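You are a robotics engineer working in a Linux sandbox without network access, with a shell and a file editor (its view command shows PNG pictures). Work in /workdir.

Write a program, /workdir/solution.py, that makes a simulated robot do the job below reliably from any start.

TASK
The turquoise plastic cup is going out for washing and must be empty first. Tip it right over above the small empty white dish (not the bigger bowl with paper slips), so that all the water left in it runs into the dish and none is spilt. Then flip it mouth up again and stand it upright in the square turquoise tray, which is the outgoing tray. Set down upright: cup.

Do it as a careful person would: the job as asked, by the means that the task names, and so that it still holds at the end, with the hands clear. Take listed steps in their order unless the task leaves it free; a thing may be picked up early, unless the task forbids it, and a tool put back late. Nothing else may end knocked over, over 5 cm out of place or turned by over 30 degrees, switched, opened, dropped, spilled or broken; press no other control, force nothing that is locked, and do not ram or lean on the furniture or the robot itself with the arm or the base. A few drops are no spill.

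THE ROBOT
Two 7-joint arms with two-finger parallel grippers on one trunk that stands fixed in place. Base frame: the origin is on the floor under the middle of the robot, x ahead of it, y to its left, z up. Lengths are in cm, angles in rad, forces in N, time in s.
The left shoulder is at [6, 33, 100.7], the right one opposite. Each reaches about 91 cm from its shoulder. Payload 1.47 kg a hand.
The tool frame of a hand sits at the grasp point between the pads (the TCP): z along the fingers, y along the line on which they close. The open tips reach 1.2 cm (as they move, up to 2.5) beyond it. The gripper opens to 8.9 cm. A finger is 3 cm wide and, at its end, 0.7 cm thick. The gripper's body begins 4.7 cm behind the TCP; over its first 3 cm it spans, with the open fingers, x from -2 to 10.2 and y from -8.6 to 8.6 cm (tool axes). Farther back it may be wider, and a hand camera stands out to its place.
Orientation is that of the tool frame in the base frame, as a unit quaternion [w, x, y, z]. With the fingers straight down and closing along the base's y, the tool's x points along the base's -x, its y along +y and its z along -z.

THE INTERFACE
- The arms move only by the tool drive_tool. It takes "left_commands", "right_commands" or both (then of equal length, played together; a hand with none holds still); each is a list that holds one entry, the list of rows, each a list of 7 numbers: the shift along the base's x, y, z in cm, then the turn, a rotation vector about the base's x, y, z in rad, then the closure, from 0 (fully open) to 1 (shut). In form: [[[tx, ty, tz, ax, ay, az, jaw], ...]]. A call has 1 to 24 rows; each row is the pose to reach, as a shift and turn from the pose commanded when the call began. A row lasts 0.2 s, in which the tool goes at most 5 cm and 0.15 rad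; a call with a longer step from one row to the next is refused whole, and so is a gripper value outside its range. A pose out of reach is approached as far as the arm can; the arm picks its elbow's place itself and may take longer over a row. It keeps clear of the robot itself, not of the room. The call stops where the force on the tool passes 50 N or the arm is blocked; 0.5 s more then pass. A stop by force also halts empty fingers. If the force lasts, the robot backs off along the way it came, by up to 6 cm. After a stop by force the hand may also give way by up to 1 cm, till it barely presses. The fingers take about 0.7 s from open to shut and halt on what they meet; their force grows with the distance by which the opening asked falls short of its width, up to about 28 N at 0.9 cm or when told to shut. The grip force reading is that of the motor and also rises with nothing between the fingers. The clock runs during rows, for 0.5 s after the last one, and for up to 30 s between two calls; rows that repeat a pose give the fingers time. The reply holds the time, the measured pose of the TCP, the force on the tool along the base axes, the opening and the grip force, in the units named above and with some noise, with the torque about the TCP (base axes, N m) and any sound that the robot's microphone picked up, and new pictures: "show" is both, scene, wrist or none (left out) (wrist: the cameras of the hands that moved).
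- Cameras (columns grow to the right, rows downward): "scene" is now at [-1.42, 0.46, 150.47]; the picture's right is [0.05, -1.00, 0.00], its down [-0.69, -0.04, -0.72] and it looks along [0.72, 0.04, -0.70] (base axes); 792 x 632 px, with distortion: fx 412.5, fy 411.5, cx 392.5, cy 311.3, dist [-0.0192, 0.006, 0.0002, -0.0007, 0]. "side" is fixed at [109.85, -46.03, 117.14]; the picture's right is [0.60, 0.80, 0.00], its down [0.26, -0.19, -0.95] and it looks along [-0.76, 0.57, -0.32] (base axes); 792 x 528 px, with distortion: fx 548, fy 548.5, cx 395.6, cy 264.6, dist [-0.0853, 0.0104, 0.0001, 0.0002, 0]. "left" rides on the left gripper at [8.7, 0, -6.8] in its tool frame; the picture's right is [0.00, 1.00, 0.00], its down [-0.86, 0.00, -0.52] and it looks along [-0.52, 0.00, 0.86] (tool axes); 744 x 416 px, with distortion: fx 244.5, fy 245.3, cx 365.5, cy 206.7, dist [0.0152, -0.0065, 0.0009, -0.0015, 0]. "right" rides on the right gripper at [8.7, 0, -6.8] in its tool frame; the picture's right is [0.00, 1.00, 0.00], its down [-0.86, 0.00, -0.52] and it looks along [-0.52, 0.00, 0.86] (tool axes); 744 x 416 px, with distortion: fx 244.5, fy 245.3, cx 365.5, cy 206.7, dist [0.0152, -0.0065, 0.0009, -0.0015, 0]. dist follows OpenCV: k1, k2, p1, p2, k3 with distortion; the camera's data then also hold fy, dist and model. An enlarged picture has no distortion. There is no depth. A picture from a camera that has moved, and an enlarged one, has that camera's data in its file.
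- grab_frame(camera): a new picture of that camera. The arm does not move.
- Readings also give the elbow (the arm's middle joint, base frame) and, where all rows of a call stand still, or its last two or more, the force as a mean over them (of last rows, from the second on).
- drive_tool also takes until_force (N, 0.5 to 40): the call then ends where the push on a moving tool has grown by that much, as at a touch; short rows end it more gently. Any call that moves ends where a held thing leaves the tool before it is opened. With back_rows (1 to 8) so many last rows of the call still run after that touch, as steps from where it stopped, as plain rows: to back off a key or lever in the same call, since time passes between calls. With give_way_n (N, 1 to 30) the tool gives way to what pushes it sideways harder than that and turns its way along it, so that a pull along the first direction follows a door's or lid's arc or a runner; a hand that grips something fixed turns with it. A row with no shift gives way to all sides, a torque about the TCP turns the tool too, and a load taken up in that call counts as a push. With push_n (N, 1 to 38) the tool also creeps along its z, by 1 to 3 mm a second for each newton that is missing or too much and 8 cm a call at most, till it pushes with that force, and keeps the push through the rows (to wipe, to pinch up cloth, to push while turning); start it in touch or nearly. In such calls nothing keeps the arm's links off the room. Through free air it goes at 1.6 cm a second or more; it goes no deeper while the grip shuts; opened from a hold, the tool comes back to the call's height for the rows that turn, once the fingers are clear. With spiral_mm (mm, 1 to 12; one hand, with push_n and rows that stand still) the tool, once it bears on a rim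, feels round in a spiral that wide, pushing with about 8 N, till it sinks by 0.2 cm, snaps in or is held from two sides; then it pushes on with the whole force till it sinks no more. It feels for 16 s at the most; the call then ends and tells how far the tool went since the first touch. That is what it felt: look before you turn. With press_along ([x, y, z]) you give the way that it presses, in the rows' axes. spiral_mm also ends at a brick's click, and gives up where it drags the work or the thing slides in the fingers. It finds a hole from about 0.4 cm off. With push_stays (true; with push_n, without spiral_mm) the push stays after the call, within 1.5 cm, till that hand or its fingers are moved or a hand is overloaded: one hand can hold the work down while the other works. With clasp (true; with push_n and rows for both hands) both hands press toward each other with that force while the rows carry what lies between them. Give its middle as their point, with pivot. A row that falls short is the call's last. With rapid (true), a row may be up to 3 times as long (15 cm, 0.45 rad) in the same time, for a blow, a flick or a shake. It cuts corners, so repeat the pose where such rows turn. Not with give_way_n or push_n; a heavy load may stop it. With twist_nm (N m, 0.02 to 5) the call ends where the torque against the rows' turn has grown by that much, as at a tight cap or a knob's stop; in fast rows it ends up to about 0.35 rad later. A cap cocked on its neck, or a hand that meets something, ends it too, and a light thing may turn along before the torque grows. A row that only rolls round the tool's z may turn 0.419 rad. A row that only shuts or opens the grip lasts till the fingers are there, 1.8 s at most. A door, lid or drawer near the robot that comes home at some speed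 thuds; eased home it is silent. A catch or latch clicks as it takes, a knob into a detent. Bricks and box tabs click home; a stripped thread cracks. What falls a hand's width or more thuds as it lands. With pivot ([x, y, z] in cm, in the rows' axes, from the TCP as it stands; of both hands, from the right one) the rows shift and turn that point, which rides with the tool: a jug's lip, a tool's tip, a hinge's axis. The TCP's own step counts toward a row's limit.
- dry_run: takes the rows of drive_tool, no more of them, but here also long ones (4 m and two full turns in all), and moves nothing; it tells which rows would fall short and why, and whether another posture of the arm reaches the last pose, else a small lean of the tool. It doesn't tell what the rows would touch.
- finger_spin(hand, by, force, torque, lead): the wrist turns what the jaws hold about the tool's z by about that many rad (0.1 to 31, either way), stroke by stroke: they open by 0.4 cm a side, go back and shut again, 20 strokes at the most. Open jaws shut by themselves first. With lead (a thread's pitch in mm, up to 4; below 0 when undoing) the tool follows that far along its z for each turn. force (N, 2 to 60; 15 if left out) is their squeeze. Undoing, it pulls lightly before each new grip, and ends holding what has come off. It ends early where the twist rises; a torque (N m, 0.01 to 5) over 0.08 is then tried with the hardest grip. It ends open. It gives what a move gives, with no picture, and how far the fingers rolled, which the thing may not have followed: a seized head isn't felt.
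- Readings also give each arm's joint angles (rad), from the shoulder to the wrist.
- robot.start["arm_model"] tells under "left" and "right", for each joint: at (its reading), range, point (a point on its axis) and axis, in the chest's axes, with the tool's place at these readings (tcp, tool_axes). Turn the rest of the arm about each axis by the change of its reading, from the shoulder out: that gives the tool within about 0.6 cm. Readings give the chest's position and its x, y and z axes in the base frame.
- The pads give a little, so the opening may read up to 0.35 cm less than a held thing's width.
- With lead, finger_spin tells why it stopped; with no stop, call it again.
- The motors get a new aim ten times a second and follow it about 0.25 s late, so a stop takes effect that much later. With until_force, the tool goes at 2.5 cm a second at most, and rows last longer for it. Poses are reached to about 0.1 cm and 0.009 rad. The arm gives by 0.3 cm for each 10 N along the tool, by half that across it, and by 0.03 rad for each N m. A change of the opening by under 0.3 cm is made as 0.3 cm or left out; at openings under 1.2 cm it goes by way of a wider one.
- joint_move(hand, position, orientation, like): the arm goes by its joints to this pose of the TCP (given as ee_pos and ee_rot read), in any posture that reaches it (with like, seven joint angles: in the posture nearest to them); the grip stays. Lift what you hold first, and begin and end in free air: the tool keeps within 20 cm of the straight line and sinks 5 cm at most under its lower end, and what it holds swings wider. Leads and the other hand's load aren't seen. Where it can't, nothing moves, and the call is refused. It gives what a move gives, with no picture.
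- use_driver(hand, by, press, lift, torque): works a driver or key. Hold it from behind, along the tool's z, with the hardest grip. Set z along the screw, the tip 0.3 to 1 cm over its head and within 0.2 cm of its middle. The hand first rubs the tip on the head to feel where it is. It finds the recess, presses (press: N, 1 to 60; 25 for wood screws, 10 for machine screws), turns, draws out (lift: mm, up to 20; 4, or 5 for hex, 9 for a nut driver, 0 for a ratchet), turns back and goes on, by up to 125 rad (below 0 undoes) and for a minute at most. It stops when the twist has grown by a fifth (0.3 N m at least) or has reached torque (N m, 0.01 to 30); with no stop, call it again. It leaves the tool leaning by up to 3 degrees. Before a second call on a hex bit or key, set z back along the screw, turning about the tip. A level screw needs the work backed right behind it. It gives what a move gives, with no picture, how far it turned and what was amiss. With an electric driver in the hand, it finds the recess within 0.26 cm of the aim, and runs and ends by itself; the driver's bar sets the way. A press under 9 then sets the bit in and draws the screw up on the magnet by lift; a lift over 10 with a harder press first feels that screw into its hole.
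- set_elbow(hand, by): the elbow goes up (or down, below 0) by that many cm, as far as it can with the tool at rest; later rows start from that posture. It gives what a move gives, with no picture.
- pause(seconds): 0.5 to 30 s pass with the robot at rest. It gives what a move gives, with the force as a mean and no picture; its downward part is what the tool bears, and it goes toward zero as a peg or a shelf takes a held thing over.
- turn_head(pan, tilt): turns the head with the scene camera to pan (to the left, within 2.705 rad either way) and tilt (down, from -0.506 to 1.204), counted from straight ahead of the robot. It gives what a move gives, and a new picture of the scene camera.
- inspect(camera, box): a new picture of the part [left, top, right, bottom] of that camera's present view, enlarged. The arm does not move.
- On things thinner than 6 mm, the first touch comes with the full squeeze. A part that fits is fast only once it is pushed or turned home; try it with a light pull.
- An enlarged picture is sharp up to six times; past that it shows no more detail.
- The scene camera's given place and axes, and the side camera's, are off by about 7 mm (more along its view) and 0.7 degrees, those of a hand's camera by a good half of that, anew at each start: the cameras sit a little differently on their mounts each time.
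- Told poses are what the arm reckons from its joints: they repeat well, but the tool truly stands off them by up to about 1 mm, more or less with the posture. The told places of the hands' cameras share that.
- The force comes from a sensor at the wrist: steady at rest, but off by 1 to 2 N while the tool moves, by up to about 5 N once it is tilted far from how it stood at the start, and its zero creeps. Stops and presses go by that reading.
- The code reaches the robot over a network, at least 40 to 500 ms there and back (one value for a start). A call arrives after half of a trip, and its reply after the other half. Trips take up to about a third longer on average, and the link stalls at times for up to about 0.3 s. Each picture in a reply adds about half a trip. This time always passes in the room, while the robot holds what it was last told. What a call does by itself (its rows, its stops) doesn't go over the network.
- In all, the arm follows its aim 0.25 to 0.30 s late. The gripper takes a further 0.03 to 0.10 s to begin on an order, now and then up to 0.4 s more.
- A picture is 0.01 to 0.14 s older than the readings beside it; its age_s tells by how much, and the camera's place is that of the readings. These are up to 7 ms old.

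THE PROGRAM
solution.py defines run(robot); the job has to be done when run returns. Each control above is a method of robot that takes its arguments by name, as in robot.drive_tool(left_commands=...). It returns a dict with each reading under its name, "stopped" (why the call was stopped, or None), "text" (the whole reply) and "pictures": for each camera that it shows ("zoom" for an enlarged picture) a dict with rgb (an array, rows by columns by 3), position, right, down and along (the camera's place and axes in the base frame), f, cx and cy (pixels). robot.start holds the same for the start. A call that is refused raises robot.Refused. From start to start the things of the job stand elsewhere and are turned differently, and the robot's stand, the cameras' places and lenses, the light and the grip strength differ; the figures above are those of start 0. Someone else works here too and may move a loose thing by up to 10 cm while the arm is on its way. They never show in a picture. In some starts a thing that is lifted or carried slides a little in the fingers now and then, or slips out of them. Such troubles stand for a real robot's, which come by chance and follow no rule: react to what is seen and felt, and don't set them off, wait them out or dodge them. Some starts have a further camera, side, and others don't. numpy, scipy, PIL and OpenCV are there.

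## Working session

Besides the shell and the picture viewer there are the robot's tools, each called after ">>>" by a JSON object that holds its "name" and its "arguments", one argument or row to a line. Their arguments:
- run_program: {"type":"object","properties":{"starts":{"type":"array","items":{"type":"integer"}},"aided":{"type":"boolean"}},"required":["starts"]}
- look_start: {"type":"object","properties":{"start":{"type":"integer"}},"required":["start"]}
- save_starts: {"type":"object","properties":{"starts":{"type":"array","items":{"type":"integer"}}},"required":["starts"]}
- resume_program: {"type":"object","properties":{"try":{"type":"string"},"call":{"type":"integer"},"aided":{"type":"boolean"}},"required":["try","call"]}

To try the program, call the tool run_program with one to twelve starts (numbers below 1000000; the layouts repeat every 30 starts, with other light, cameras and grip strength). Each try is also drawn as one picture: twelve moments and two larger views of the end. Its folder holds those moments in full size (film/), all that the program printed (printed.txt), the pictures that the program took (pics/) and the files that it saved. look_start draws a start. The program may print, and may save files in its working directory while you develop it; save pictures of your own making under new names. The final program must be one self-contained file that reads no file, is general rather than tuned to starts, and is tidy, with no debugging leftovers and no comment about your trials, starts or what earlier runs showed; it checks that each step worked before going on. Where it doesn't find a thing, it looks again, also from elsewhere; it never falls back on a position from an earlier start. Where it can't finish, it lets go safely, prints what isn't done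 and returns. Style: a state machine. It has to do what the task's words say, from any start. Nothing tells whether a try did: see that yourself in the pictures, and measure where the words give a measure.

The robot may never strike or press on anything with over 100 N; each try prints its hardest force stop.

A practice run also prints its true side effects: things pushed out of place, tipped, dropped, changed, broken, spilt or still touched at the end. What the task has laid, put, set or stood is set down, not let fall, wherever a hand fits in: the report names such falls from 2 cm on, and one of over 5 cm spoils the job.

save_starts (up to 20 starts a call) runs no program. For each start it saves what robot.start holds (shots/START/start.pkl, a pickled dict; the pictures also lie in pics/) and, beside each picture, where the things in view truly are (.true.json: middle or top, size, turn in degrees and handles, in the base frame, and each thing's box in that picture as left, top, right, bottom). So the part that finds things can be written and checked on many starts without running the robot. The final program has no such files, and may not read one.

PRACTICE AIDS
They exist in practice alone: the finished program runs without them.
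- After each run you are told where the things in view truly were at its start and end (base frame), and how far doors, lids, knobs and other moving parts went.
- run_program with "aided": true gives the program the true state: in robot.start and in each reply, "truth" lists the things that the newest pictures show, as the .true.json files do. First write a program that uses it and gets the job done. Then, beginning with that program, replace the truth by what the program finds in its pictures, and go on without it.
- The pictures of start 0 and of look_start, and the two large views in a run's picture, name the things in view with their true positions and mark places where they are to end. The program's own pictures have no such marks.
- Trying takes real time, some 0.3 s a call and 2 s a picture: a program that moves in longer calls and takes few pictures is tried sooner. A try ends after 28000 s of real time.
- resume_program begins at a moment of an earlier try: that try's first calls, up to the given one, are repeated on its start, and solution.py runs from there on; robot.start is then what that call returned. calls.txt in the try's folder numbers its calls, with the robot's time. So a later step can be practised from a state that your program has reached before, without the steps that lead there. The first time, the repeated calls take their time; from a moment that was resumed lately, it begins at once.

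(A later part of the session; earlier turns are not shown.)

>>> {"name": "run_program", "arguments": {
  "starts": [30,31,32,33,34,35,36,37,38,39,40,41],
  "aided": true
}}

```text
start 30: the program ran to its end; ended at 106 s after 50 calls; force stops 0; side effects: none; picture: runs/012_start30/film.png
truly, at the start (base frame, cm): brush water cup middle [70.9, 6.9, 79.9], turned -40.0 degrees; white sorting dish middle [52.4, 18.0, 77.4], turned -139.0 degrees; scrap tray top [55.1, -15.8, 75.4], turned -144.0 degrees; scrap tray middle [55.1, -15.8, 76.5], turned -144.0 degrees
truly, at the end (base frame, cm): brush water cup middle [55.1, -15.9, 79.7], turned -73.0 degrees; white sorting dish middle [52.4, 18.0, 77.4], turned -139.0 degrees; scrap tray top [55.1, -15.8, 75.4], turned -144.0 degrees; purple tasselled tag middle [61.0, 40.5, 83.2], turned -90.0 degrees; teal album cover middle [58.0, 44.2, 81.8], turned to -0.0 degrees (shut 0.0, open 150.0); winter mini album middle [61.6, 43.3, 82.1], turned -90.0 degrees; pocket album page middle [61.1, 40.0, 80.7], turned to 0.0 degrees (shut 0.0, open 120.0)
truly, parts that move: blue album back cover turns from 0 (shut) to 120 (open) degrees: 0 at the start, 0 to 0 on the way, 0 at the end; pale blue album page turns from 0 (shut) to 120 (open) degrees: 0 at the start, 0 to 0 on the way, 0 at the end; silver yarn wrap turns from 0 (shut) to 170 (open) degrees: 0 at the start, 0 to 0 on the way, 0 at the end; pocket album page turns from 0 (shut) to 120 (open) degrees: 0 at the start, 0 to 0 on the way, 0 at the end; thick yarn strands turns from 0 (shut) to 170 (open) degrees: -0 at the start, -0 to -0 on the way, -0 at the end; upper yarn knot turns from 0 (shut) to 190 (open) degrees: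 0 at the start, 0 to 0 on the way, 0 at the end; long yarn tassel turns from 0 (shut) to 190 (open) degrees: -0 at the start, -0 to -0 on the way, -0 at the end; teal album cover turns from 0 (shut) to 150 (open) degrees: -0 at the start, -0 to -0 on the way, -0 at the end
Done: the cup is empty and stands in the tray.

start 31: the program ran to its end; ended at 111 s after 50 calls; force stops 0; side effects: none; picture: runs/012_start31/film.png
truly, at the start (base frame, cm): brush water cup middle [50.0, 17.8, 79.9], turned 27.0 degrees; white sorting dish middle [63.9, 3.0, 77.4], turned -175.0 degrees; scrap tray top [77.0, -13.9, 75.4], turned -110.0 degrees
truly, at the end (base frame, cm): brush water cup middle [76.5, -14.2, 79.7], turned -17.0 degrees; white sorting dish middle [63.9, 3.0, 77.4], turned -175.0 degrees; scrap tray top [77.0, -13.9, 75.4], turned -110.0 degrees; purple tasselled tag middle [61.0, 40.5, 83.2], turned -90.0 degrees; teal album cover middle [57.9, 44.2, 81.8], turned to -0.0 degrees (shut 0.0, open 150.0); winter mini album middle [61.6, 43.3, 82.1], turned -90.0 degrees; pocket album page middle [61.1, 40.0, 80.7], turned to 0.0 degrees (shut 0.0, open 120.0)
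truly, parts that move: blue album back cover turns from 0 (shut) to 120 (open) degrees: 0 at the start, 0 to 0 on the way, 0 at the end; pale blue album page turns from 0 (shut) to 120 (open) degrees: 0 at the start, 0 to 0 on the way, 0 at the end; silver yarn wrap turns from 0 (shut) to 170 (open) degrees: 0 at the start, 0 to 0 on the way, 0 at the end; pocket album page turns from 0 (shut) to 120 (open) degrees: 0 at the start, 0 to 0 on the way, 0 at the end; thick yarn strands turns from 0 (shut) to 170 (open) degrees: -0 at the start, -0 to -0 on the way, -0 at the end; upper yarn knot turns from 0 (shut) to 190 (open) degrees: 0 at the start, 0 to 0 on the way, 0 at the end; long yarn tassel turns from 0 (shut) to 190 (open) degrees: -0 at the start, -0 to -0 on the way, -0 at the end; teal album cover turns from 0 (shut) to 150 (open) degrees: -0 at the start, -0 to -0 on the way, -0 at the end
Done: the cup is empty and stands in the tray.

start 32: the program ran to its end; ended at 127 s after 57 calls; force stops 0; side effects: none; picture: runs/012_start32/film.png
truly, at the start (base frame, cm): brush water cup middle [80.6, 18.0, 79.9], turned -114.0 degrees; white sorting dish middle [64.9, 14.3, 77.4], turned -33.0 degrees; scrap tray top [57.1, -16.2, 75.4], turned -7.0 degrees; scrap tray middle [57.1, -16.2, 76.5], turned -7.0 degrees
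truly, at the end (base frame, cm): brush water cup middle [57.5, -16.4, 79.7], turned 176.0 degrees; white sorting dish middle [64.9, 14.3, 77.4], turned -33.0 degrees; scrap tray top [57.1, -16.2, 75.4], turned -7.0 degrees
truly, parts that move: blue album back cover turns from 0 (shut) to 120 (open) degrees: 0 at the start, 0 to 0 on the way, 0 at the end; pale blue album page turns from 0 (shut) to 120 (open) degrees: 0 at the start, 0 to 0 on the way, 0 at the end; pocket album page turns from 0 (shut) to 120 (open) degrees: 0 at the start, 0 to 0 on the way, 0 at the end; silver yarn wrap turns from 0 (shut) to 170 (open) degrees: 0 at the start, 0 to 0 on the way, 0 at the end; thick yarn strands turns from 0 (shut) to 170 (open) degrees: -0 at the start, -0 to -0 on the way, -0 at the end; teal album cover turns from 0 (shut) to 150 (open) degrees: -0 at the start, -0 to -0 on the way, -0 at the end; long yarn tassel turns from 0 (shut) to 190 (open) degrees: -0 at the start, -0 to -0 on the way, -0 at the end; upper yarn knot turns from 0 (shut) to 190 (open) degrees: 0 at the start, 0 to 0 on the way, 0 at the end
Done: the cup is empty and stands in the tray.

start 33: the program ran to its end; ended at 124 s after 46 calls; force stops 0; side effects: none; picture: runs/012_start33/film.png
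truly, at the start (base frame, cm): brush water cup middle [51.2, -0.4, 79.9], turned -49.0 degrees; white sorting dish middle [75.5, 4.3, 77.4], turned -79.0 degrees; scrap tray top [52.2, -20.5, 75.4], turned -149.0 degrees; scrap tray middle [52.2, -20.5, 76.5], turned -149.0 degrees; button middle [58.0, -46.0, 79.9], slid to -0.0 (shut 0.0, open 0.2); navy powdered tag middle [68.5, -30.0, 75.1], turned 6.0 degrees; embossing heat tool middle [58.0, -45.4, 77.6], turned -90.0 degrees
truly, at the end (base frame, cm): brush water cup middle [52.1, -20.4, 79.7], turned -43.0 degrees; white sorting dish middle [75.5, 4.3, 77.4], turned -79.0 degrees; scrap tray top [52.2, -20.5, 75.4], turned -149.0 degrees; purple tasselled tag middle [61.0, 40.5, 83.2], turned -90.0 degrees; teal album cover middle [58.0, 44.2, 81.8], turned to -0.0 degrees (shut 0.0, open 150.0); winter mini album middle [61.6, 43.3, 82.1], turned -90.0 degrees; pocket album page middle [61.1, 40.0, 80.7], turned to 0.0 degrees (shut 0.0, open 120.0)
truly, parts that move: button slides from 0 (shut) to 2 (open) mm: -0 at the start, -0 to -0 on the way, -0 at the end; blue album back cover turns from 0 (shut) to 120 (open) degrees: 0 at the start, 0 to 0 on the way, 0 at the end; pale blue album page turns from 0 (shut) to 120 (open) degrees: 0 at the start, 0 to 0 on the way, 0 at the end; silver yarn wrap turns from 0 (shut) to 170 (open) degrees: 0 at the start, 0 to 0 on the way, 0 at the end; pocket album page turns from 0 (shut) to 120 (open) degrees: 0 at the start, 0 to 0 on the way, 0 at the end; thick yarn strands turns from 0 (shut) to 170 (open) degrees: -0 at the start, -0 to -0 on the way, -0 at the end; upper yarn knot turns from 0 (shut) to 190 (open) degrees: 0 at the start, 0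 to 0 on the way, 0 at the end; long yarn tassel turns from 0 (shut) to 190 (open) degrees: -0 at the start, -0 to -0 on the way, -0 at the end
Done: the cup is empty and stands in the tray.

start 34: the program ran to its end; ended at 117 s after 49 calls; force stops 0; side effects: none; picture: runs/012_start34/film.png
truly, at the start (base frame, cm): brush water cup middle [60.1, 19.8, 79.9], turned -26.0 degrees; white sorting dish middle [77.8, 24.2, 77.4], turned -114.0 degrees; scrap tray top [56.7, -14.5, 75.4], turned 143.0 degrees; scrap tray middle [56.7, -14.5, 76.5], turned 143.0 degrees; purple tasselled tag middle [66.0, 40.5, 83.2], turned -90.0 degrees; teal album cover middle [63.0, 44.2, 81.8], turned to -0.0 degrees (shut 0.0, open 150.0); lilac vellum scrap middle [58.6, 39.3, 75.6], its own corners [[56.5, 41.3, 75.6], [57.9, 38.4, 75.6], [60.5, 36.7, 75.6], [59.4, 40.7, 75.6]], 100% lying open; winter mini album middle [66.6, 43.3, 82.1], turned -90.0 degrees; pocket album page middle [66.1, 40.0, 80.7], turned to 0.0 degrees (shut 0.0, open 120.0); blue album back cover middle [70.7, 36.8, 81.4], turned to 0.0 degrees (shut 0.0, open 120.0); pale blue album page middle [69.4, 39.6, 81.3], turned to 0.0 degrees (shut 0.0, open 120.0); thick yarn strands middle [71.1, 44.5, 84.8], turned to -0.0 degrees (shut 0.0, open 170.0); silver yarn wrap middle [73.0, 43.9, 86.0], turned to 0.0 degrees (shut 0.0, open 170.0); round album tag middle [65.6, 47.9, 80.2], turned to 0.0 degrees (shut 0.0, open 150.0)
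truly, at the end (base frame, cm): brush water cup middle [56.7, -14.5, 79.7], turned -99.0 degrees; white sorting dish middle [77.8, 24.2, 77.4], turned -114.0 degrees; scrap tray top [56.7, -14.5, 75.4], turned 143.0 degrees
truly, parts that move: teal album cover turns from 0 (shut) to 150 (open) degrees: -0 at the start, -0 to -0 on the way, -0 at the end; pocket album page turns from 0 (shut) to 120 (open) degrees: 0 at the start, 0 to 0 on the way, 0 at the end; blue album back cover turns from 0 (shut) to 120 (open) degrees: 0 at the start, 0 to 0 on the way, 0 at the end; pale blue album page turns from 0 (shut) to 120 (open) degrees: 0 at the start, 0 to 0 on the way, 0 at the end; thick yarn strands turns from 0 (shut) to 170 (open) degrees: -0 at the start, -0 to -0 on the way, -0 at the end; silver yarn wrap turns from 0 (shut) to 170 (open) degrees: 0 at the start, 0 to 0 on the way, 0 at the end; round album tag turns from 0 (shut) to 150 (open) degrees: 0 at the start, 0 to 0 on the way, 0 at the end; long yarn tassel turns from 0 (shut) to 190 (open) degrees: -0 at the start, -0 to -0 on the way, -0 at the end
Done: the cup is empty and stands in the tray.

start 35: the program ran to its end; ended at 224 s after 86 calls; force stops 0; side effects: none; picture: runs/012_start35/film.png
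truly, at the start (base frame, cm): brush water cup middle [55.0, 2.5, 79.9], turned 136.0 degrees; white sorting dish middle [74.4, 3.1, 77.4], turned 36.0 degrees; scrap tray top [58.3, -29.1, 75.4], turned 65.0 degrees; scrap tray middle [58.3, -29.1, 76.5], turned 65.0 degrees; purple tasselled tag middle [66.0, 35.5, 83.2], turned -90.0 degrees; lilac vellum scrap middle [58.6, 34.3, 75.6], its own corners [[56.5, 36.3, 75.6], [57.9, 33.4, 75.6], [60.5, 31.7, 75.6], [59.4, 35.7, 75.6]], 100% lying open; teal album cover middle [63.0, 39.2, 81.8], turned to -0.0 degrees (shut 0.0, open 150.0); pocket album page middle [66.1, 35.0, 80.7], turned to 0.0 degrees (shut 0.0, open 120.0); winter mini album middle [66.6, 38.3, 82.1], turned -90.0 degrees; blue album back cover middle [70.7, 31.8, 81.4], turned to 0.0 degrees (shut 0.0, open 120.0); pale blue album page middle [69.4, 34.6, 81.3], turned to 0.0 degrees (shut 0.0, open 120.0); thick yarn strands middle [71.1, 39.5, 84.8], turned to -0.0 degrees (shut 0.0, open 170.0); silver yarn wrap middle [73.0, 38.9, 86.0], turned to 0.0 degrees (shut 0.0, open 170.0); round album tag middle [65.6, 42.9, 80.2], turned to 0.0 degrees (shut 0.0, open 150.0); long yarn tassel middle [73.1, 38.3, 83.0], turned to -0.0 degrees (shut 0.0, open 190.0); button middle [63.0, -51.0, 79.9], slid to -0.0 (shut 0.0, open 0.2)
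truly, at the end (base frame, cm): brush water cup middle [58.5, -29.0, 79.7], turned -141.0 degrees; white sorting dish middle [74.4, 3.1, 77.4], turned 36.0 degrees; scrap tray top [58.3, -29.1, 75.4], turned 65.0 degrees; teal album cover middle [63.0, 39.2, 81.8], turned to -0.0 degrees (shut 0.0, open 150.0)
truly, parts that move: teal album cover turns from 0 (shut) to 150 (open) degrees: -0 at the start, -0 to -0 on the way, -0 at the end; pocket album page turns from 0 (shut) to 120 (open) degrees: 0 at the start, 0 to 0 on the way, 0 at the end; blue album back cover turns from 0 (shut) to 120 (open) degrees: 0 at the start, 0 to 0 on the way, 0 at the end; pale blue album page turns from 0 (shut) to 120 (open) degrees: 0 at the start, 0 to 0 on the way, 0 at the end; thick yarn strands turns from 0 (shut) to 170 (open) degrees: -0 at the start, -0 to -0 on the way, -0 at the end; silver yarn wrap turns from 0 (shut) to 170 (open) degrees: 0 at the start, 0 to 0 on the way, 0 at the end; round album tag turns from 0 (shut) to 150 (open) degrees: 0 at the start, 0 to 0 on the way, 0 at the end; long yarn tassel turns from 0 (shut) to 190 (open) degrees: -0 at the start, -0 to -0 on the way, -0 at the end
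carry_to_tray: stopped in row 12 (left hand): the held thing left the tool; the commanded pose is now the measured one
route: the cup has left the fingers
set_down: the cup did not come to stand
Done: the cup is empty and stands in the tray.

start 36: the program ran to its end; ended at 108 s after 49 calls; force stops 0; side effects: none; picture: runs/012_start36/film.png
truly, at the start (base frame, cm): brush water cup middle [63.1, 11.1, 79.9], turned 19.0 degrees; white sorting dish middle [84.8, 30.1, 77.4], turned 121.0 degrees; scrap tray top [64.6, -12.4, 75.4], turned -92.0 degrees
truly, at the end (base frame, cm): brush water cup middle [64.2, -12.5, 79.7], turned -13.0 degrees; white sorting dish middle [84.8, 30.1, 77.4], turned 121.0 degrees; scrap tray top [64.6, -12.4, 75.4], turned -92.0 degrees
truly, parts that move: blue album back cover turns from 0 (shut) to 120 (open) degrees: 0 at the start, 0 to 0 on the way, 0 at the end; pocket album page turns from 0 (shut) to 120 (open) degrees: 0 at the start, 0 to 0 on the way, 0 at the end; pale blue album page turns from 0 (shut) to 120 (open) degrees: 0 at the start, 0 to 0 on the way, 0 at the end; teal album cover turns from 0 (shut) to 150 (open) degrees: -0 at the start, -0 to -0 on the way, -0 at the end; silver yarn wrap turns from 0 (shut) to 170 (open) degrees: 0 at the start, 0 to 0 on the way, 0 at the end; thick yarn strands turns from 0 (shut) to 170 (open) degrees: -0 at the start, -0 to -0 on the way, -0 at the end; long yarn tassel turns from 0 (shut) to 190 (open) degrees: -0 at the start, -0 to -0 on the way, -0 at the end; upper yarn knot turns from 0 (shut) to 190 (open) degrees: 0 at the start, 0 to 0 on the way, 0 at the end
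Done: the cup is empty and stands in the tray.

start 37: the program ran to its end; ended at 107 s after 48 calls; force stops 0; side effects: none; picture: runs/012_start37/film.png
truly, at the start (base frame, cm): brush water cup middle [68.9, 9.2, 79.9], turned -21.0 degrees; white sorting dish middle [63.9, 24.2, 77.4], turned -26.0 degrees; scrap tray top [82.5, -10.4, 75.4], turned -167.0 degrees
truly, at the end (base frame, cm): brush water cup middle [82.9, -10.8, 79.7], turned -42.0 degrees; white sorting dish middle [63.9, 24.2, 77.4], turned -26.0 degrees; scrap tray top [82.5, -10.4, 75.4], turned -167.0 degrees
truly, parts that move: blue album back cover turns from 0 (shut) to 120 (open) degrees: 0 at the start, 0 to 0 on the way, 0 at the end; pale blue album page turns from 0 (shut) to 120 (open) degrees: 0 at the start, 0 to 0 on the way, 0 at the end; pocket album page turns from 0 (shut) to 120 (open) degrees: 0 at the start, 0 to 0 on the way, 0 at the end; silver yarn wrap turns from 0 (shut) to 170 (open) degrees: 0 at the start, 0 to 0 on the way, 0 at the end; thick yarn strands turns from 0 (shut) to 170 (open) degrees: -0 at the start, -0 to -0 on the way, -0 at the end; teal album cover turns from 0 (shut) to 150 (open) degrees: -0 at the start, -0 to -0 on the way, -0 at the end; long yarn tassel turns from 0 (shut) to 190 (open) degrees: -0 at the start, -0 to -0 on the way, -0 at the end; upper yarn knot turns from 0 (shut) to 190 (open) degrees: 0 at the start, 0 to 0 on the way, 0 at the end
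Done: the cup is empty and stands in the tray.

start 38: the program ran to its end; ended at 108 s after 48 calls; force stops 0; side effects: none; picture: runs/012_start38/film.png
truly, at the start (base frame, cm): brush water cup middle [67.5, 7.4, 79.9], turned 137.0 degrees; white sorting dish middle [85.4, 24.1, 77.4], turned 160.0 degrees; scrap tray top [65.5, -26.6, 75.4], turned -13.0 degrees; purple tasselled tag middle [71.0, 40.5, 83.2], turned -90.0 degrees; lilac vellum scrap middle [63.6, 39.3, 75.6], its own corners [[61.5, 41.3, 75.6], [62.9, 38.4, 75.6], [65.5, 36.7, 75.6], [64.4, 40.7, 75.6]], 100% lying open; teal album cover middle [68.0, 44.2, 81.8], turned to -0.0 degrees (shut 0.0, open 150.0)
truly, at the end (base frame, cm): brush water cup middle [65.1, -26.7, 79.7], turned 106.0 degrees; white sorting dish middle [85.4, 24.1, 77.4], turned 160.0 degrees; scrap tray top [65.5, -26.6, 75.4], turned -13.0 degrees
truly, parts that move: teal album cover turns from 0 (shut) to 150 (open) degrees: -0 at the start, -0 to -0 on the way, -0 at the end; blue album back cover turns from 0 (shut) to 120 (open) degrees: 0 at the start, 0 to 0 on the way, 0 at the end; pocket album page turns from 0 (shut) to 120 (open) degrees: 0 at the start, 0 to 0 on the way, 0 at the end; pale blue album page turns from 0 (shut) to 120 (open) degrees: 0 at the start, 0 to 0 on the way, 0 at the end; silver yarn wrap turns from 0 (shut) to 170 (open) degrees: 0 at the start, 0 to 0 on the way, 0 at the end; thick yarn strands turns from 0 (shut) to 170 (open) degrees: -0 at the start, -0 to -0 on the way, -0 at the end; long yarn tassel turns from 0 (shut) to 190 (open) degrees: -0 at the start, -0 to -0 on the way, -0 at the end; upper yarn knot turns from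 0 (shut) to 190 (open) degrees: 0 at the start, 0 to 0 on the way, 0 at the end
Done: the cup is empty and stands in the tray.

start 39: the program ran to its end; ended at 220 s after 83 calls; force stops 0; side effects: spilled 3 ml or g; something was spilt; picture: runs/012_start39/film.png
truly, at the start (base frame, cm): brush water cup middle [60.5, 25.6, 79.9], turned -4.0 degrees; white sorting dish middle [76.1, 29.5, 77.4], turned -1.0 degrees; scrap tray top [68.3, -12.9, 75.4], turned -74.0 degrees; purple tasselled tag middle [61.0, 45.5, 83.2], turned -90.0 degrees; teal album cover middle [58.0, 49.2, 81.8], turned to -0.0 degrees (shut 0.0, open 150.0); winter mini album middle [61.6, 48.3, 82.1], turned -90.0 degrees; pocket album page middle [61.1, 45.0, 80.7], turned to 0.0 degrees (shut 0.0, open 120.0); lilac vellum scrap middle [53.6, 44.3, 75.6], its own corners [[51.5, 46.3, 75.6], [52.9, 43.4, 75.6], [55.5, 41.7, 75.6], [54.4, 45.7, 75.6]], 100% lying open; pale blue album page middle [64.4, 44.6, 81.3], turned to 0.0 degrees (shut 0.0, open 120.0); blue album back cover middle [65.7, 41.8, 81.4], turned to 0.0 degrees (shut 0.0, open 120.0); thick yarn strands middle [66.1, 49.5, 84.8], turned to -0.0 degrees (shut 0.0, open 170.0); silver yarn wrap middle [68.0, 48.9, 86.0], turned to 0.0 degrees (shut 0.0, open 170.0); round album tag middle [60.6, 52.9, 80.2], turned to 0.0 degrees (shut 0.0, open 150.0); upper yarn knot middle [69.0, 50.6, 86.0], turned to 0.0 degrees (shut 0.0, open 190.0); long yarn tassel middle [68.1, 48.3, 83.0], turned to -0.0 degrees (shut 0.0, open 190.0); sheer ribbon end middle [71.0, 51.6, 83.5], its own corners [[70.8, 51.4, 85.6], [72.0, 52.1, 81.8], [70.9, 51.7, 81.5], [69.8, 51.2, 85.2]], 20% lying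 open
truly, at the end (base frame, cm): brush water cup middle [68.1, -13.0, 79.7], turned -49.0 degrees; white sorting dish middle [76.1, 29.5, 77.4], turned -1.0 degrees; scrap tray top [68.3, -12.9, 75.4], turned -74.0 degrees; button middle [58.0, -41.0, 79.9], slid to -0.0 (shut 0.0, open 0.2); purple tasselled tag middle [61.0, 45.5, 83.2], turned -90.0 degrees; teal album cover middle [58.0, 49.2, 81.8], turned to -0.0 degrees (shut 0.0, open 150.0)
truly, parts that move: teal album cover turns from 0 (shut) to 150 (open) degrees: -0 at the start, -0 to -0 on the way, -0 at the end; pocket album page turns from 0 (shut) to 120 (open) degrees: 0 at the start, 0 to 0 on the way, 0 at the end; pale blue album page turns from 0 (shut) to 120 (open) degrees: 0 at the start, 0 to 0 on the way, 0 at the end; blue album back cover turns from 0 (shut) to 120 (open) degrees: 0 at the start, 0 to 0 on the way, 0 at the end; thick yarn strands turns from 0 (shut) to 170 (open) degrees: -0 at the start, -0 to -0 on the way, -0 at the end; silver yarn wrap turns from 0 (shut) to 170 (open) degrees: 0 at the start, 0 to 0 on the way, 0 at the end; round album tag turns from 0 (shut) to 150 (open) degrees: 0 at the start, 0 to 0 on the way, 0 at the end; upper yarn knot turns from 0 (shut) to 190 (open) degrees: 0 at the start, 0 to 0 on the way, 0 at the end
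turn_up: stopped in row 18 (left hand): the held thing left the tool; the commanded pose is now the measured one
route: the cup has left the fingers
Done: the cup is empty and stands in the tray.

start 40: the program ran to its end; ended at 159 s after 72 calls; force stops 0; side effects: none; picture: runs/012_start40/film.png
truly, at the start (base frame, cm): brush water cup middle [65.3, 6.7, 79.9], turned -2.0 degrees; white sorting dish middle [79.1, 15.5, 77.4], turned -142.0 degrees; scrap tray top [66.5, -31.4, 75.4], turned 114.0 degrees
truly, at the end (base frame, cm): brush water cup middle [66.5, -31.3, 79.7], turned -47.0 degrees; white sorting dish middle [79.1, 15.5, 77.4], turned -142.0 degrees; scrap tray top [66.5, -31.4, 75.4], turned 114.0 degrees
truly, parts that move: blue album back cover turns from 0 (shut) to 120 (open) degrees: 0 at the start, 0 to 0 on the way, 0 at the end; pocket album page turns from 0 (shut) to 120 (open) degrees: 0 at the start, 0 to 0 on the way, 0 at the end; pale blue album page turns from 0 (shut) to 120 (open) degrees: 0 at the start, 0 to 0 on the way, 0 at the end; teal album cover turns from 0 (shut) to 150 (open) degrees: -0 at the start, -0 to -0 on the way, -0 at the end; silver yarn wrap turns from 0 (shut) to 170 (open) degrees: 0 at the start, 0 to 0 on the way, 0 at the end; thick yarn strands turns from 0 (shut) to 170 (open) degrees: -0 at the start, -0 to -0 on the way, -0 at the end; upper yarn knot turns from 0 (shut) to 190 (open) degrees: 0 at the start, 0 to 0 on the way, 0 at the end; long yarn tassel turns from 0 (shut) to 190 (open) degrees: -0 at the start, -0 to -0 on the way, -0 at the end
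Done: the cup is empty and stands in the tray.

start 41: the program ran to its end; ended at 171 s after 64 calls; force stops 0; side effects: water cup tipped; picture: runs/012_start41/film.png
truly, at the start (base frame, cm): brush water cup middle [73.4, 7.0, 79.9], turned 112.0 degrees; white sorting dish middle [76.9, 26.9, 77.4], turned -85.0 degrees; scrap tray top [61.5, -10.5, 75.4], turned -78.0 degrees; scrap tray middle [61.5, -10.5, 76.5], turned -78.0 degrees
truly, at the end (base frame, cm): brush water cup middle [63.7, -0.1, 78.8], turned 87.0 degrees; white sorting dish middle [76.9, 26.9, 77.4], turned -85.0 degrees; scrap tray top [61.5, -10.5, 75.4], turned -78.0 degrees; button middle [58.0, -41.0, 79.9], slid to -0.0 (shut 0.0, open 0.2); purple tasselled tag middle [61.0, 45.5, 83.2], turned -90.0 degrees; teal album cover middle [58.0, 49.2, 81.8], turned to -0.0 degrees (shut 0.0, open 150.0)
truly, parts that move: blue album back cover turns from 0 (shut) to 120 (open) degrees: 0 at the start, 0 to 0 on the way, 0 at the end; pale blue album page turns from 0 (shut) to 120 (open) degrees: 0 at the start, 0 to 0 on the way, 0 at the end; pocket album page turns from 0 (shut) to 120 (open) degrees: 0 at the start, 0 to 0 on the way, 0 at the end; silver yarn wrap turns from 0 (shut) to 170 (open) degrees: 0 at the start, 0 to 0 on the way, 0 at the end; thick yarn strands turns from 0 (shut) to 170 (open) degrees: -0 at the start, -0 to -0 on the way, -0 at the end; long yarn tassel turns from 0 (shut) to 190 (open) degrees: -0 at the start, -0 to -0 on the way, -0 at the end; upper yarn knot turns from 0 (shut) to 190 (open) degrees: 0 at the start, 0 to 0 on the way, 0 at the end; teal album cover turns from 0 (shut) to 150 (open) degrees: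 -0 at the start, -0 to -0 on the way, -0 at the end
carry_to_tray: stopped in row 10 (left hand): the held thing left the tool; the commanded pose is now the measured one
recover: the cup has left the fingers
Neither hand has a clear way.
Not done: the cup is not standing in the tray.
```

```bash
cd /workdir && ls && cat src/a_head.py src/b_vision.py
```

```text
__pycache__
build.sh
dev
devbuild.sh
pics
runs
shots
solution.py
src
start0
summ.py
"""Empty the turquoise cup into the small white dish and stand it in the turquoise tray.

One hand takes the cup from the side and rolls it right over above the dish.  If that
hand cannot reach the tray, it stands the empty cup on the mat and the other takes over.
The things are found by fitting their outlines to pictures, anew before every step, and
each motion is first played through on a model of the arm.

Lengths are in cm, angles in rad; places are in the base frame unless said otherwise.
"""
import copy
import itertools
from collections import Counter, namedtuple

import cv2
import numpy as np
from scipy import ndimage
from scipy.optimize import least_squares
from scipy.spatial.transform import Rotation

HANDS = ("left", "right")
UP = np.array([0.0, 0.0, 1.0])

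DESK_Z, MAT_Z, TRAY_FLOOR_Z = 75.0, 75.6, 75.4
CUP_HEIGHT, CUP_RIM_R, CUP_FOOT_R = 8.5, 3.64, 2.7
CUP_FLARE = (CUP_RIM_R - CUP_FOOT_R) / CUP_HEIGHT
CUP_MIDDLE = 0.5 * CUP_HEIGHT * UP
DISH_R, DISH_TOP_Z = 6.0, 79.2
TRAY_HALF, TRAY_TOP_Z = 5.0, 78.0
WORK_AREA = ((22.0, 104.0), (-44.0, 46.0))


# ------------------------------------------------------------------------- geometry

def unit(v):
    return v / np.linalg.norm(v, axis=-1, keepdims=True)


def xyz(x, y, z):
    return np.stack(np.broadcast_arrays(x, y, z), -1).astype(float)


def turn(vector):
    """Rotation matrices of rotation vectors."""
    vector = np.asarray(vector, float)
    return Rotation.from_rotvec(vector.reshape(-1, 3)).as_matrix().reshape(vector.shape + (3,))


def turn_between(first, second):
    """The rotation vector that takes the first axes to the second."""
    change = second @ np.swapaxes(first, -1, -2)
    return Rotation.from_matrix(change.reshape(-1, 3, 3)).as_rotvec().reshape(change.shape[:-1])


def apply(axes, v):
    return (axes @ np.asarray(v, float)[..., None])[..., 0]


def apart(a, b):
    """Distance seen from above."""
    return np.hypot(a[..., 0] - b[..., 0], a[..., 1] - b[..., 1])


def grid(xs, ys, step):
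    x, y = np.meshgrid(np.arange(xs[0], xs[1] + 1e-6, step), np.arange(ys[0], ys[1] + 1e-6, step),
                       indexing="ij")
    return xyz(x, y, 0.0)


Pose = namedtuple("Pose", "place axes")


def within(frame, pose):
    """A pose that is given in a frame, in the frame's parent."""
    return Pose(frame.place + apply(frame.axes, pose.place), frame.axes @ pose.axes)


def inverse(pose):
    back = np.swapaxes(pose.axes, -1, -2)
    return Pose(-apply(back, pose.place), back)


def between(first, second, share):
    return Pose(first.place + share * (second.place - first.place),
                turn(share * turn_between(first.axes, second.axes)) @ first.axes)


def at_height(pose, z):
    return Pose(xyz(pose.place[..., 0], pose.place[..., 1], z), pose.axes)


# --------------------------------------------------------------------------- seeing

MAT_COLOUR = np.array([-0.12, -0.1, 4.95])


class View:
    """A picture with its camera.  Colours are held as logs: green/red, blue/green, green."""

    def __init__(self, picture):
        self.eye = np.array(picture["position"], float)
        self.axes = np.column_stack([picture["right"], picture["down"], picture["along"]])
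        self.focal = np.array([picture["f"], picture.get("fy", picture["f"])])
        self.middle = np.array([picture["cx"], picture["cy"]])
        self.distortion = picture.get("dist", np.zeros(5))
        smooth = cv2.GaussianBlur(picture["rgb"].astype(np.float32), (0, 0), 0.8)
        red, green, blue = np.moveaxis(np.log(smooth + 3.0), -1, 0)
        self.colours = np.dstack([green - red, blue - green, green])
        self.clear = np.ones(green.shape, np.uint8)

    def remount(self, tool, error):
        """Correct a hand's camera for the error of its mount."""
        self.eye = self.eye + tool.axes @ error[:3]
        self.axes = turn(error[3] * self.axes[:, 2]) @ self.axes

    def shifted(self, shift):
        view = copy.copy(self)
        view.eye = self.eye + shift
        return view

    def without(self, hull):
        view = copy.copy(self)
        view.clear = self.clear.copy()
        view.hide(hull, 2)
        return view

    def project(self, points):
        """Pixels of points; those far outside the field of view get (-99, -99)."""
        local = (points - self.eye) @ self.axes
        depth = np.maximum(local[..., 2], 1e-3)
        x, y = local[..., 0] / depth, local[..., 1] / depth
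        r2 = x * x + y * y
        k1, k2, p1, p2, k3 = self.distortion
        gain = 1 + r2 * (k1 + r2 * (k2 + r2 * k3))
        bent = np.stack([x * gain + 2 * p1 * x * y + p2 * (r2 + 2 * x * x),
                         y * gain + 2 * p2 * x * y + p1 * (r2 + 2 * y * y)], -1)
        return np.where((r2 < 4.0)[..., None], bent * self.focal + self.middle, -99.0)

    def sample(self, points, layers=None):
        """The colours (or other layers) at points, and whether the picture shows them."""
        shape = points.shape[:-1]
        pixels = self.project(points).reshape(-1, 2).astype(np.float32)
        count = len(pixels)
        pixels = np.pad(pixels, ((0, -count % 1024), (0, 0))).reshape(-1, 1024, 2)
        colours = cv2.remap(self.colours if layers is None else layers, pixels, None, cv2.INTER_LINEAR,
                            borderMode=cv2.BORDER_REPLICATE)
        seen = cv2.remap(self.clear, pixels, None, cv2.INTER_NEAREST)
        return colours.reshape(-1, 3)[:count].reshape(shape + (3,)), seen.ravel()[:count].reshape(shape) > 0

    def hide(self, points, margin=4):
        """Ignore the part of the picture that the hull of these points covers."""
        pixels = self.project(points)
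        hull = cv2.convexHull(pixels[pixels[:, 0] != -99.0].round().astype(np.int32))
        if hull is not None:
            cv2.fillConvexPoly(self.clear, hull, 0)
            cv2.polylines(self.clear, [hull], True, 0, 2 * margin)

    def mat_colour(self, otherwise):
        """The colour of the pale mat, the commonest one on the desk that is not wood."""
        colours, seen = self.sample(grid(*WORK_AREA, 1.0) + MAT_Z * UP)
        colours = colours[seen]
        pale = colours[(colours[:, 0] < 0.0) & (np.abs(colours[:, 1] + 0.1) < 0.2)]
        if len(pale) < 300:
            return otherwise
        return np.median(pale[pale[:, 2] > np.percentile(pale[:, 2], 85) - 0.35], axis=0)


# Points on an outline, the directions out of it and along it, and which points count.
Outline = namedtuple("Outline", "points out along counts")


def ring(angles, radius, height):
    out = xyz(np.cos(angles), np.sin(angles), 0.0)
    return radius * out + height * UP, out, np.cross(UP, out)


def cup_outline(eye):
    """The cup's silhouette in its own frame, for one or many places of the eye."""
    facing, level = np.arctan2(eye[..., 1:2], eye[..., :1]), eye[..., 2:]
    half = np.arccos(np.clip((CUP_FOOT_R + CUP_FLARE * level) / np.hypot(eye[..., :1], eye[..., 1:2]), -1, 1))

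    def arc(far, steps, radius, height):
        return ring(facing + np.where(far, np.pi + (np.pi - half) * steps, half * steps), radius, height)

    rim = arc(level > CUP_HEIGHT, np.linspace(-0.95, 0.95, 20), CUP_RIM_R, CUP_HEIGHT)
    foot = arc(level < 0.0, np.linspace(-0.8, 0.8, 6), CUP_FOOT_R, 0.1)
    heights = np.tile(np.linspace(0.15, 0.85, 5) * CUP_HEIGHT, 2)[:, None]
    wall, out, _ = ring(facing + half * np.repeat([-1, 1], 5), CUP_FOOT_R + CUP_FLARE * heights, heights)
    points = np.concatenate([rim[0], foot[0], wall], -2)
    along = np.concatenate([rim[2], foot[2], unit(UP + CUP_FLARE * out)], -2)
    out = unit(np.cross(along, points - eye[..., None, :]))
    out *= np.sign((out * (points - CUP_MIDDLE)).sum(-1, keepdims=True))
    return Outline(points, out, along, (np.arange(36) < 20) | (half > 0.5))


def dish_outline(eye):
    return Outline(*ring(np.arange(40) * np.pi / 20, DISH_R, DISH_TOP_Z - MAT_Z), np.ones(40, bool))


def tray_outline(eye):
    """The tray's silhouette: the top of the far walls and the foot of the near ones."""
    _, out, along = ring(np.repeat(np.arange(4), 7) * np.pi / 2, 0.0, 0.0)
    points = TRAY_HALF * out + np.tile(np.linspace(-3.6, 3.6, 7), 4)[:, None] * along
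    near = eye @ out.T > TRAY_HALF
    points = points + np.where(near, 0.2, TRAY_TOP_Z - DESK_Z)[..., None] * UP
    return Outline(points, out, along, np.ones(28, bool))


def finger_outline(eye):
    """The edges of the open finger tips that the hand's camera sees, in the tool frame."""
    edges = [((-1.5, 4.5, -1.8), (-1.5, 4.5, 0.6), (-0.6, -0.8, 0.0), 8),
             ((-1.0, 4.5, 1.2), (1.0, 4.5, 1.2), (0.0, -0.8, 0.6), 8),
             ((1.5, 4.85, 1.2), (1.5, 5.05, 1.2), (0.6, 0.0, 0.8), 3),
             ((1.5, 5.25, 0.2), (1.5, 5.25, 0.9), (0.6, 0.8, 0.0), 4)]
    parts = [(np.linspace(a, b, n), np.tile(out, (n, 1)), np.tile(unit(np.subtract(b, a)), (n, 1)))
             for a, b, out, n in edges]
    one = [np.concatenate(part) for part in zip(*parts)]
    return Outline(*(np.concatenate([part, part * (1, -1, 1)]) for part in one), np.ones(46, bool))


def fallen(tilt, heading):
    """The pose of a cup that is tilted toward a heading, with its middle above the origin."""
    axes = turn(tilt * xyz(-np.sin(heading), np.cos(heading), 0))
    height = max(CUP_MIDDLE[2] * np.cos(tilt) + CUP_FOOT_R * np.sin(tilt),
                 -CUP_MIDDLE[2] * np.cos(tilt) + CUP_RIM_R * np.sin(tilt))
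    return Pose(height * UP - axes @ CUP_MIDDLE, axes)


# cue: weights of the colours whose sum drops by 1 or more from the thing to what is round it.
# sure: the score that a match needs.  rests: its likely poses about a point at the height foot_z.
# free: which of x, y, z and the three turns are fitted.  inside: radius and height of a ring
# within the outline.  least, most: bounds of the colour on that ring, counted from the mat's.
Kind = namedtuple("Kind", "outline cue sure foot_z rests free inside least most")
STANDING = [Pose(np.zeros(3), turn(angle * UP)) for angle in np.arange(8) * np.pi / 16]
CUP = Kind(cup_outline, (7.0, 0.0, 0.0), 0.65, MAT_Z, STANDING[:1], [0, 1],
           (2.2, 6.0), (0.16, -0.1, -1.4), (0.5, 0.24, 0.2))
DISH = Kind(dish_outline, (5.0, 0.0, 2.5), 0.5, MAT_Z, STANDING[:1], [0, 1],
            (3.8, 3.6), (0.04, -0.02, -0.1), (0.26, 0.18, 0.8))
TRAY = Kind(tray_outline, (3.0, 0.0, 0.0), 0.6, DESK_Z, STANDING, [0, 1, 5],
            (3.0, 2.0), (0.38, -0.05, -0.9), (1.0, 0.28, 0.6))
FALLEN_CUP = CUP._replace(free=[0, 1, 2, 3, 4, 5], inside=(1.8, 4.0), rests=[
    fallen(tilt, heading) for tilt in np.radians([18, 40, 62, 84, 105]) for heading in np.arange(16) * np.pi / 8])


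def contrast(view, outline, pose, cue, gap):
    """How plainly each point of an outline shows as an edge (0 to 1), and if it is in view."""
    shape = outline((view.eye - pose.place) @ pose.axes)
    points = pose.place[..., None, :] + shape.points @ pose.axes.T
    step = gap * shape.out @ pose.axes.T
    (inner, inner_seen), (outer, outer_seen) = view.sample(points - step), view.sample(points + step)
    return np.clip((inner - outer) @ cue, 0.0, 1.0), inner_seen & outer_seen & shape.counts


def edge_planes(view, outline, pose, cue, reach):
    """For each point of an outline, the plane through the eye and the best edge near it."""
    shape = outline((view.eye - pose.place) @ pose.axes)
    points = pose.place + shape.points @ pose.axes.T
    out, along = shape.out @ pose.axes.T, shape.along @ pose.axes.T
    offsets = np.linspace(-1.4, 1.4, 57) * reach
    colours, seen = view.sample(points[:, None] + offsets[:, None] * out[:, None])
    drop = -ndimage.gaussian_filter1d(colours @ cue, 2.5, axis=1, order=1, mode="nearest")
    drop *= ndimage.minimum_filter1d(seen, 9, axis=1) * (np.abs(offsets) <= reach)
    best = drop.argmax(axis=1)
    good = shape.counts & (drop.max(axis=1) > 0.025) & (np.abs(offsets[best]) < 0.95 * reach)
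    edges = points + offsets[best, None] * out
    return shape.points[good], unit(np.cross(edges - view.eye, along))[good]


def fit(views, outline, cue, pose_of, values, spread, reaches):
    """Adjust the values until the outline at pose_of(values) lies on edges of the views.

    Nearer views weigh more.  Returns the values and how many points then lie on an edge.
    """
    first = values = np.array(values, float)
    distances = np.linalg.norm([view.eye - pose_of(first).place for view in views], axis=1)
    weights = distances.min() / distances
    for reach in reaches:
        planes = [(view.eye, *edge_planes(view, outline, pose_of(values), cue, reach)) for view in views]

        def misses(trial):
            pose = pose_of(trial)
            return np.concatenate([weight * ((pose.place + points @ pose.axes.T - eye) * normals).sum(-1)
                                   for weight, (eye, points, normals) in zip(weights, planes)])

        values = least_squares(lambda v: np.r_[misses(v), 0.1 * (v - first) / spread], values,
                               loss="cauchy", f_scale=0.25 * reach).x
    return values, int((np.abs(misses(values)) < 0.4 * reaches[-1]).sum())


Found = namedtuple("Found", "place axes score")


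def find(views, kind, area=WORK_AREA, least_seen=0.4):
    """The best match of a thing within an area, or None."""
    places = grid(*area, 0.8).reshape(-1, 3) + kind.foot_z * UP
    radius, height = kind.inside
    probes = np.concatenate([ring(np.arange(n) * 2 * np.pi / n, r, height)[0]
                             for n, r in ((8, radius), (4, radius / 2))])
    alike = shown = 0.0
    for view in views:
        colours, seen = view.sample(places[:, None] + probes)
        colours = colours - view.mat
        alike += (seen & np.all((colours > kind.least) & (colours < kind.most), -1)).sum(-1)
        shown += seen.sum(-1)
    places = places[alike >= 0.5 * np.maximum(shown, 3)]
    if not len(places):
        return None

    def score(pose, gap):
        plain, seen = np.concatenate([contrast(v, kind.outline, pose, kind.cue, gap) for v in views], -1)
        enough = least_seen * seen.shape[-1] / len(views)
        return (plain * seen).sum(-1) / np.maximum(seen.sum(-1) + 2, enough + 2)

    def refined(place, rest):
        def pose_of(values):
            change = np.eye(6)[:, kind.free] @ values
            return within(Pose(place + change[:3], turn(change[3:])), rest)

        spread = np.array([3.0, 3.0, 1.0, 1.0, 1.0, 1.0])[kind.free]
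        pose = pose_of(fit(views, kind.outline, kind.cue, pose_of, 0.0 * spread, spread, (1.2, 0.7, 0.5))[0])
        return Found(*pose, score(pose, 0.45))

    scores = np.array([score(Pose(places + rest.place, rest.axes), 0.7) for rest in kind.rests])
    ups = np.array([rest.axes[:, 2] for rest in kind.rests])
    matches = []
    while len(matches) <= len(kind.free) and scores.max() > 0.35:
        which, where = np.unravel_index(scores.argmax(), scores.shape)
        matches.append(refined(places[where], kind.rests[which]))
        scores[np.ix_(ups @ ups[which] > 0.85, apart(places, places[where]) < 3.0)] = 0.0
    return max((match for match in matches if match.score > kind.sure), key=lambda match: match.score, default=None)


def mount_error(pictures, tool):
    """How a hand's camera sits off its told place, seen from the open fingers.

    Returns its shift (tool axes) and roll; both are zero if the fingers are not made out.
    """
    view = View(pictures[0])
    view.colours = np.max([View(picture).colours for picture in pictures], axis=0)
    cue = (0.0, 0.0, -1.5)
    shifts = np.stack(np.meshgrid(*3 * [np.arange(-1.5, 1.51, 0.15)]), -1).reshape(-1, 3)
    plain, seen = contrast(view, finger_outline, Pose(tool.place + shifts @ tool.axes.T, tool.axes), cue, 0.15)
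    shift = shifts[((plain * seen).mean(-1) - 0.01 * (shifts ** 2).sum(-1)).argmax()]

    def pose_of(values):
        axes = turn(values[3] * view.axes[:, 2]) @ tool.axes
        return Pose(view.eye + axes @ ((tool.place - view.eye) @ tool.axes + values[:3]), axes)

    values, hits = fit([view], finger_outline, cue, pose_of, (*shift, 0.0), (2.0, 2.0, 2.0, 0.03), (0.3, 0.2, 0.15))
    return -values if hits >= 28 else np.zeros(4)


def hide_hand(view, tool, width):
    """Mask the fingers, their links and the gripper's body in the hand's own picture."""
    pad = width / 2
    parts = [[(x, y, z) for x in (-1.5, 2.6) for y in (-5.0, 0.0, 5.0) for z in (-4.6, -5.2)]]
    for side in (-1, 1):
        finger = [(pad, 1.7), (pad + 0.9, 1.7), (pad, -2.7), (pad + 1.3, -2.7)]
        link = [(pad - 0.3, -2.0), (pad + 1.6, -1.9), (pad + 3.4, -4.6), (pad - 1.5, -5.0)]
        parts += [[(x, side * y, z) for x in (-1.6, 1.6) for y, z in part] for part in (finger, link)]
    for part in parts:
        view.hide(tool.place + np.array(part) @ tool.axes.T)


def hide_balls(view, middles, radii):
    corners = unit(np.array([step for step in itertools.product((-1.0, 0.0, 1.0), repeat=3) if any(step)]))
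    for middle, radius in zip(middles, radii):
        view.hide(middle + (1.1 * radius + 0.6) * corners, 2)


def cup_hull(cup):
    angles = np.arange(16) * np.pi / 8
    rings = np.concatenate([ring(angles, CUP_FOOT_R, 0.0)[0], ring(angles, CUP_RIM_R + 0.1, CUP_HEIGHT)[0]])
    return cup.place + rings @ cup.axes.T


def tray_hull(tray):
    corners = itertools.product((-TRAY_HALF, TRAY_HALF), (-TRAY_HALF, TRAY_HALF), (DESK_Z, TRAY_TOP_Z))
    return tray.place * (1, 1, 0) + np.array(list(corners)) @ tray.axes.T


def held_cup(view, cup):
    """The pose of the cup between the fingers, where it can slide and nod; None if not made out."""
    view = copy.copy(view)
    view.clear = np.ones_like(view.clear)

    def pose_of(values):
        nod = turn(xyz(0, values[3], 0))
        return within(cup, Pose(values[:3] + CUP_HEIGHT * (UP - nod @ UP), nod))

    def plainness(guess):
        plain, seen = contrast(view, cup_outline, pose_of(np.array(guess)), CUP.cue, 0.25)
        return (plain * seen).sum() - np.square(guess).sum()

    guesses = itertools.product(np.arange(-1.5, 1.6, 0.5), (0.0,), np.arange(-1.0, 1.1, 0.5), (0.0,))
    values, hits = fit([view], cup_outline, CUP.cue, pose_of, max(guesses, key=plainness),
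                       (3.0, 1.0, 1.0, 0.3), (0.6, 0.3, 0.2))
    return pose_of(values) if hits >= 10 else None


class Desk:
    """What else stands on the desk, carved out of several views, and where the mat is bare."""

    LEVELS = 14

    def __init__(self, views, known):
        self.corner = np.array([WORK_AREA[0][0] - 10.0, WORK_AREA[1][0] - 14.0, MAT_Z])
        self.cells = self.corner + grid((0, 104), (0, 118), 1.0)
        voxels = self.cells[:, :, None] + (1.0 + np.arange(self.LEVELS))[:, None] * UP
        filled, witnesses = np.ones(voxels.shape[:3], bool), 0
        wood = mat = shown = 0
        for view in views:
            teal, blue, light = np.moveaxis(view.colours - view.mat, -1, 0)
            dark = (((teal > 0.06) | (blue > 0.1)) & (light < -0.25)) | (light < -1.3)
            woody = (teal < -0.05) & (blue < -0.15) & (light > -1.2)
            pale = (np.abs(teal) < 0.12) & (np.abs(blue) < 0.12) & (light > -0.4)
            marks = np.dstack([ndimage.maximum_filter(dark, 5), woody, pale]).astype(np.float32)
            values, seen = view.sample(voxels, marks)
            filled &= ~seen | (values[..., 0] > 0.3)
            witnesses += seen
            values, seen = view.sample(self.cells, marks)
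            wood, mat, shown = wood + seen * values[..., 1], mat + seen * values[..., 2], shown + seen
        self.mat = self.depth_in(mat > 0.6 * np.maximum(shown, 2), 1)
        top = self.depth_in(wood + mat > 0.6 * np.maximum(shown, 2), 3)
        height = np.cumprod(filled & (witnesses >= 2), axis=2).sum(axis=2) * (top > 4.0)
        for place, radius in known:
            height[apart(self.cells, place) < radius] = 0
        tall = ((height >= 9) & (top > 10.0)) | ((height >= 4) & (self.mat > 4.0))
        levels = np.arange(40)
        self.to_tall = self.distances(tall[..., None] & (levels <= self.LEVELS))
        self.to_low = self.distances((height >= 3)[..., None] & (levels <= 4))

    @staticmethod
    def depth_in(mask, patches):
        """For each cell, how far it lies inside the hull of the mask's largest patches."""
        labels, count = ndimage.label(ndimage.binary_opening(mask))
        inside = np.zeros(mask.shape, np.uint8)
        if count:
            sizes = np.bincount(labels.ravel())[1:]
            largest = [k + 1 for k in np.argsort(-sizes)[:patches] if sizes[k] > 0.05 * sizes.max()]
            cells = cv2.findNonZero(np.isin(labels, largest).astype(np.uint8))
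            cv2.fillConvexPoly(inside, cv2.convexHull(cells), 1)
        return ndimage.distance_transform_edt(inside)

    @staticmethod
    def distances(solid):
        return ndimage.distance_transform_edt(~solid) if solid.any() else np.full(solid.shape, 99.0)

    def lookup(self, field, points):
        index = (points - self.corner)[..., :field.ndim].round().astype(int)
        return field[tuple(np.moveaxis(np.clip(index, 0, np.array(field.shape) - 1), -1, 0))]
```

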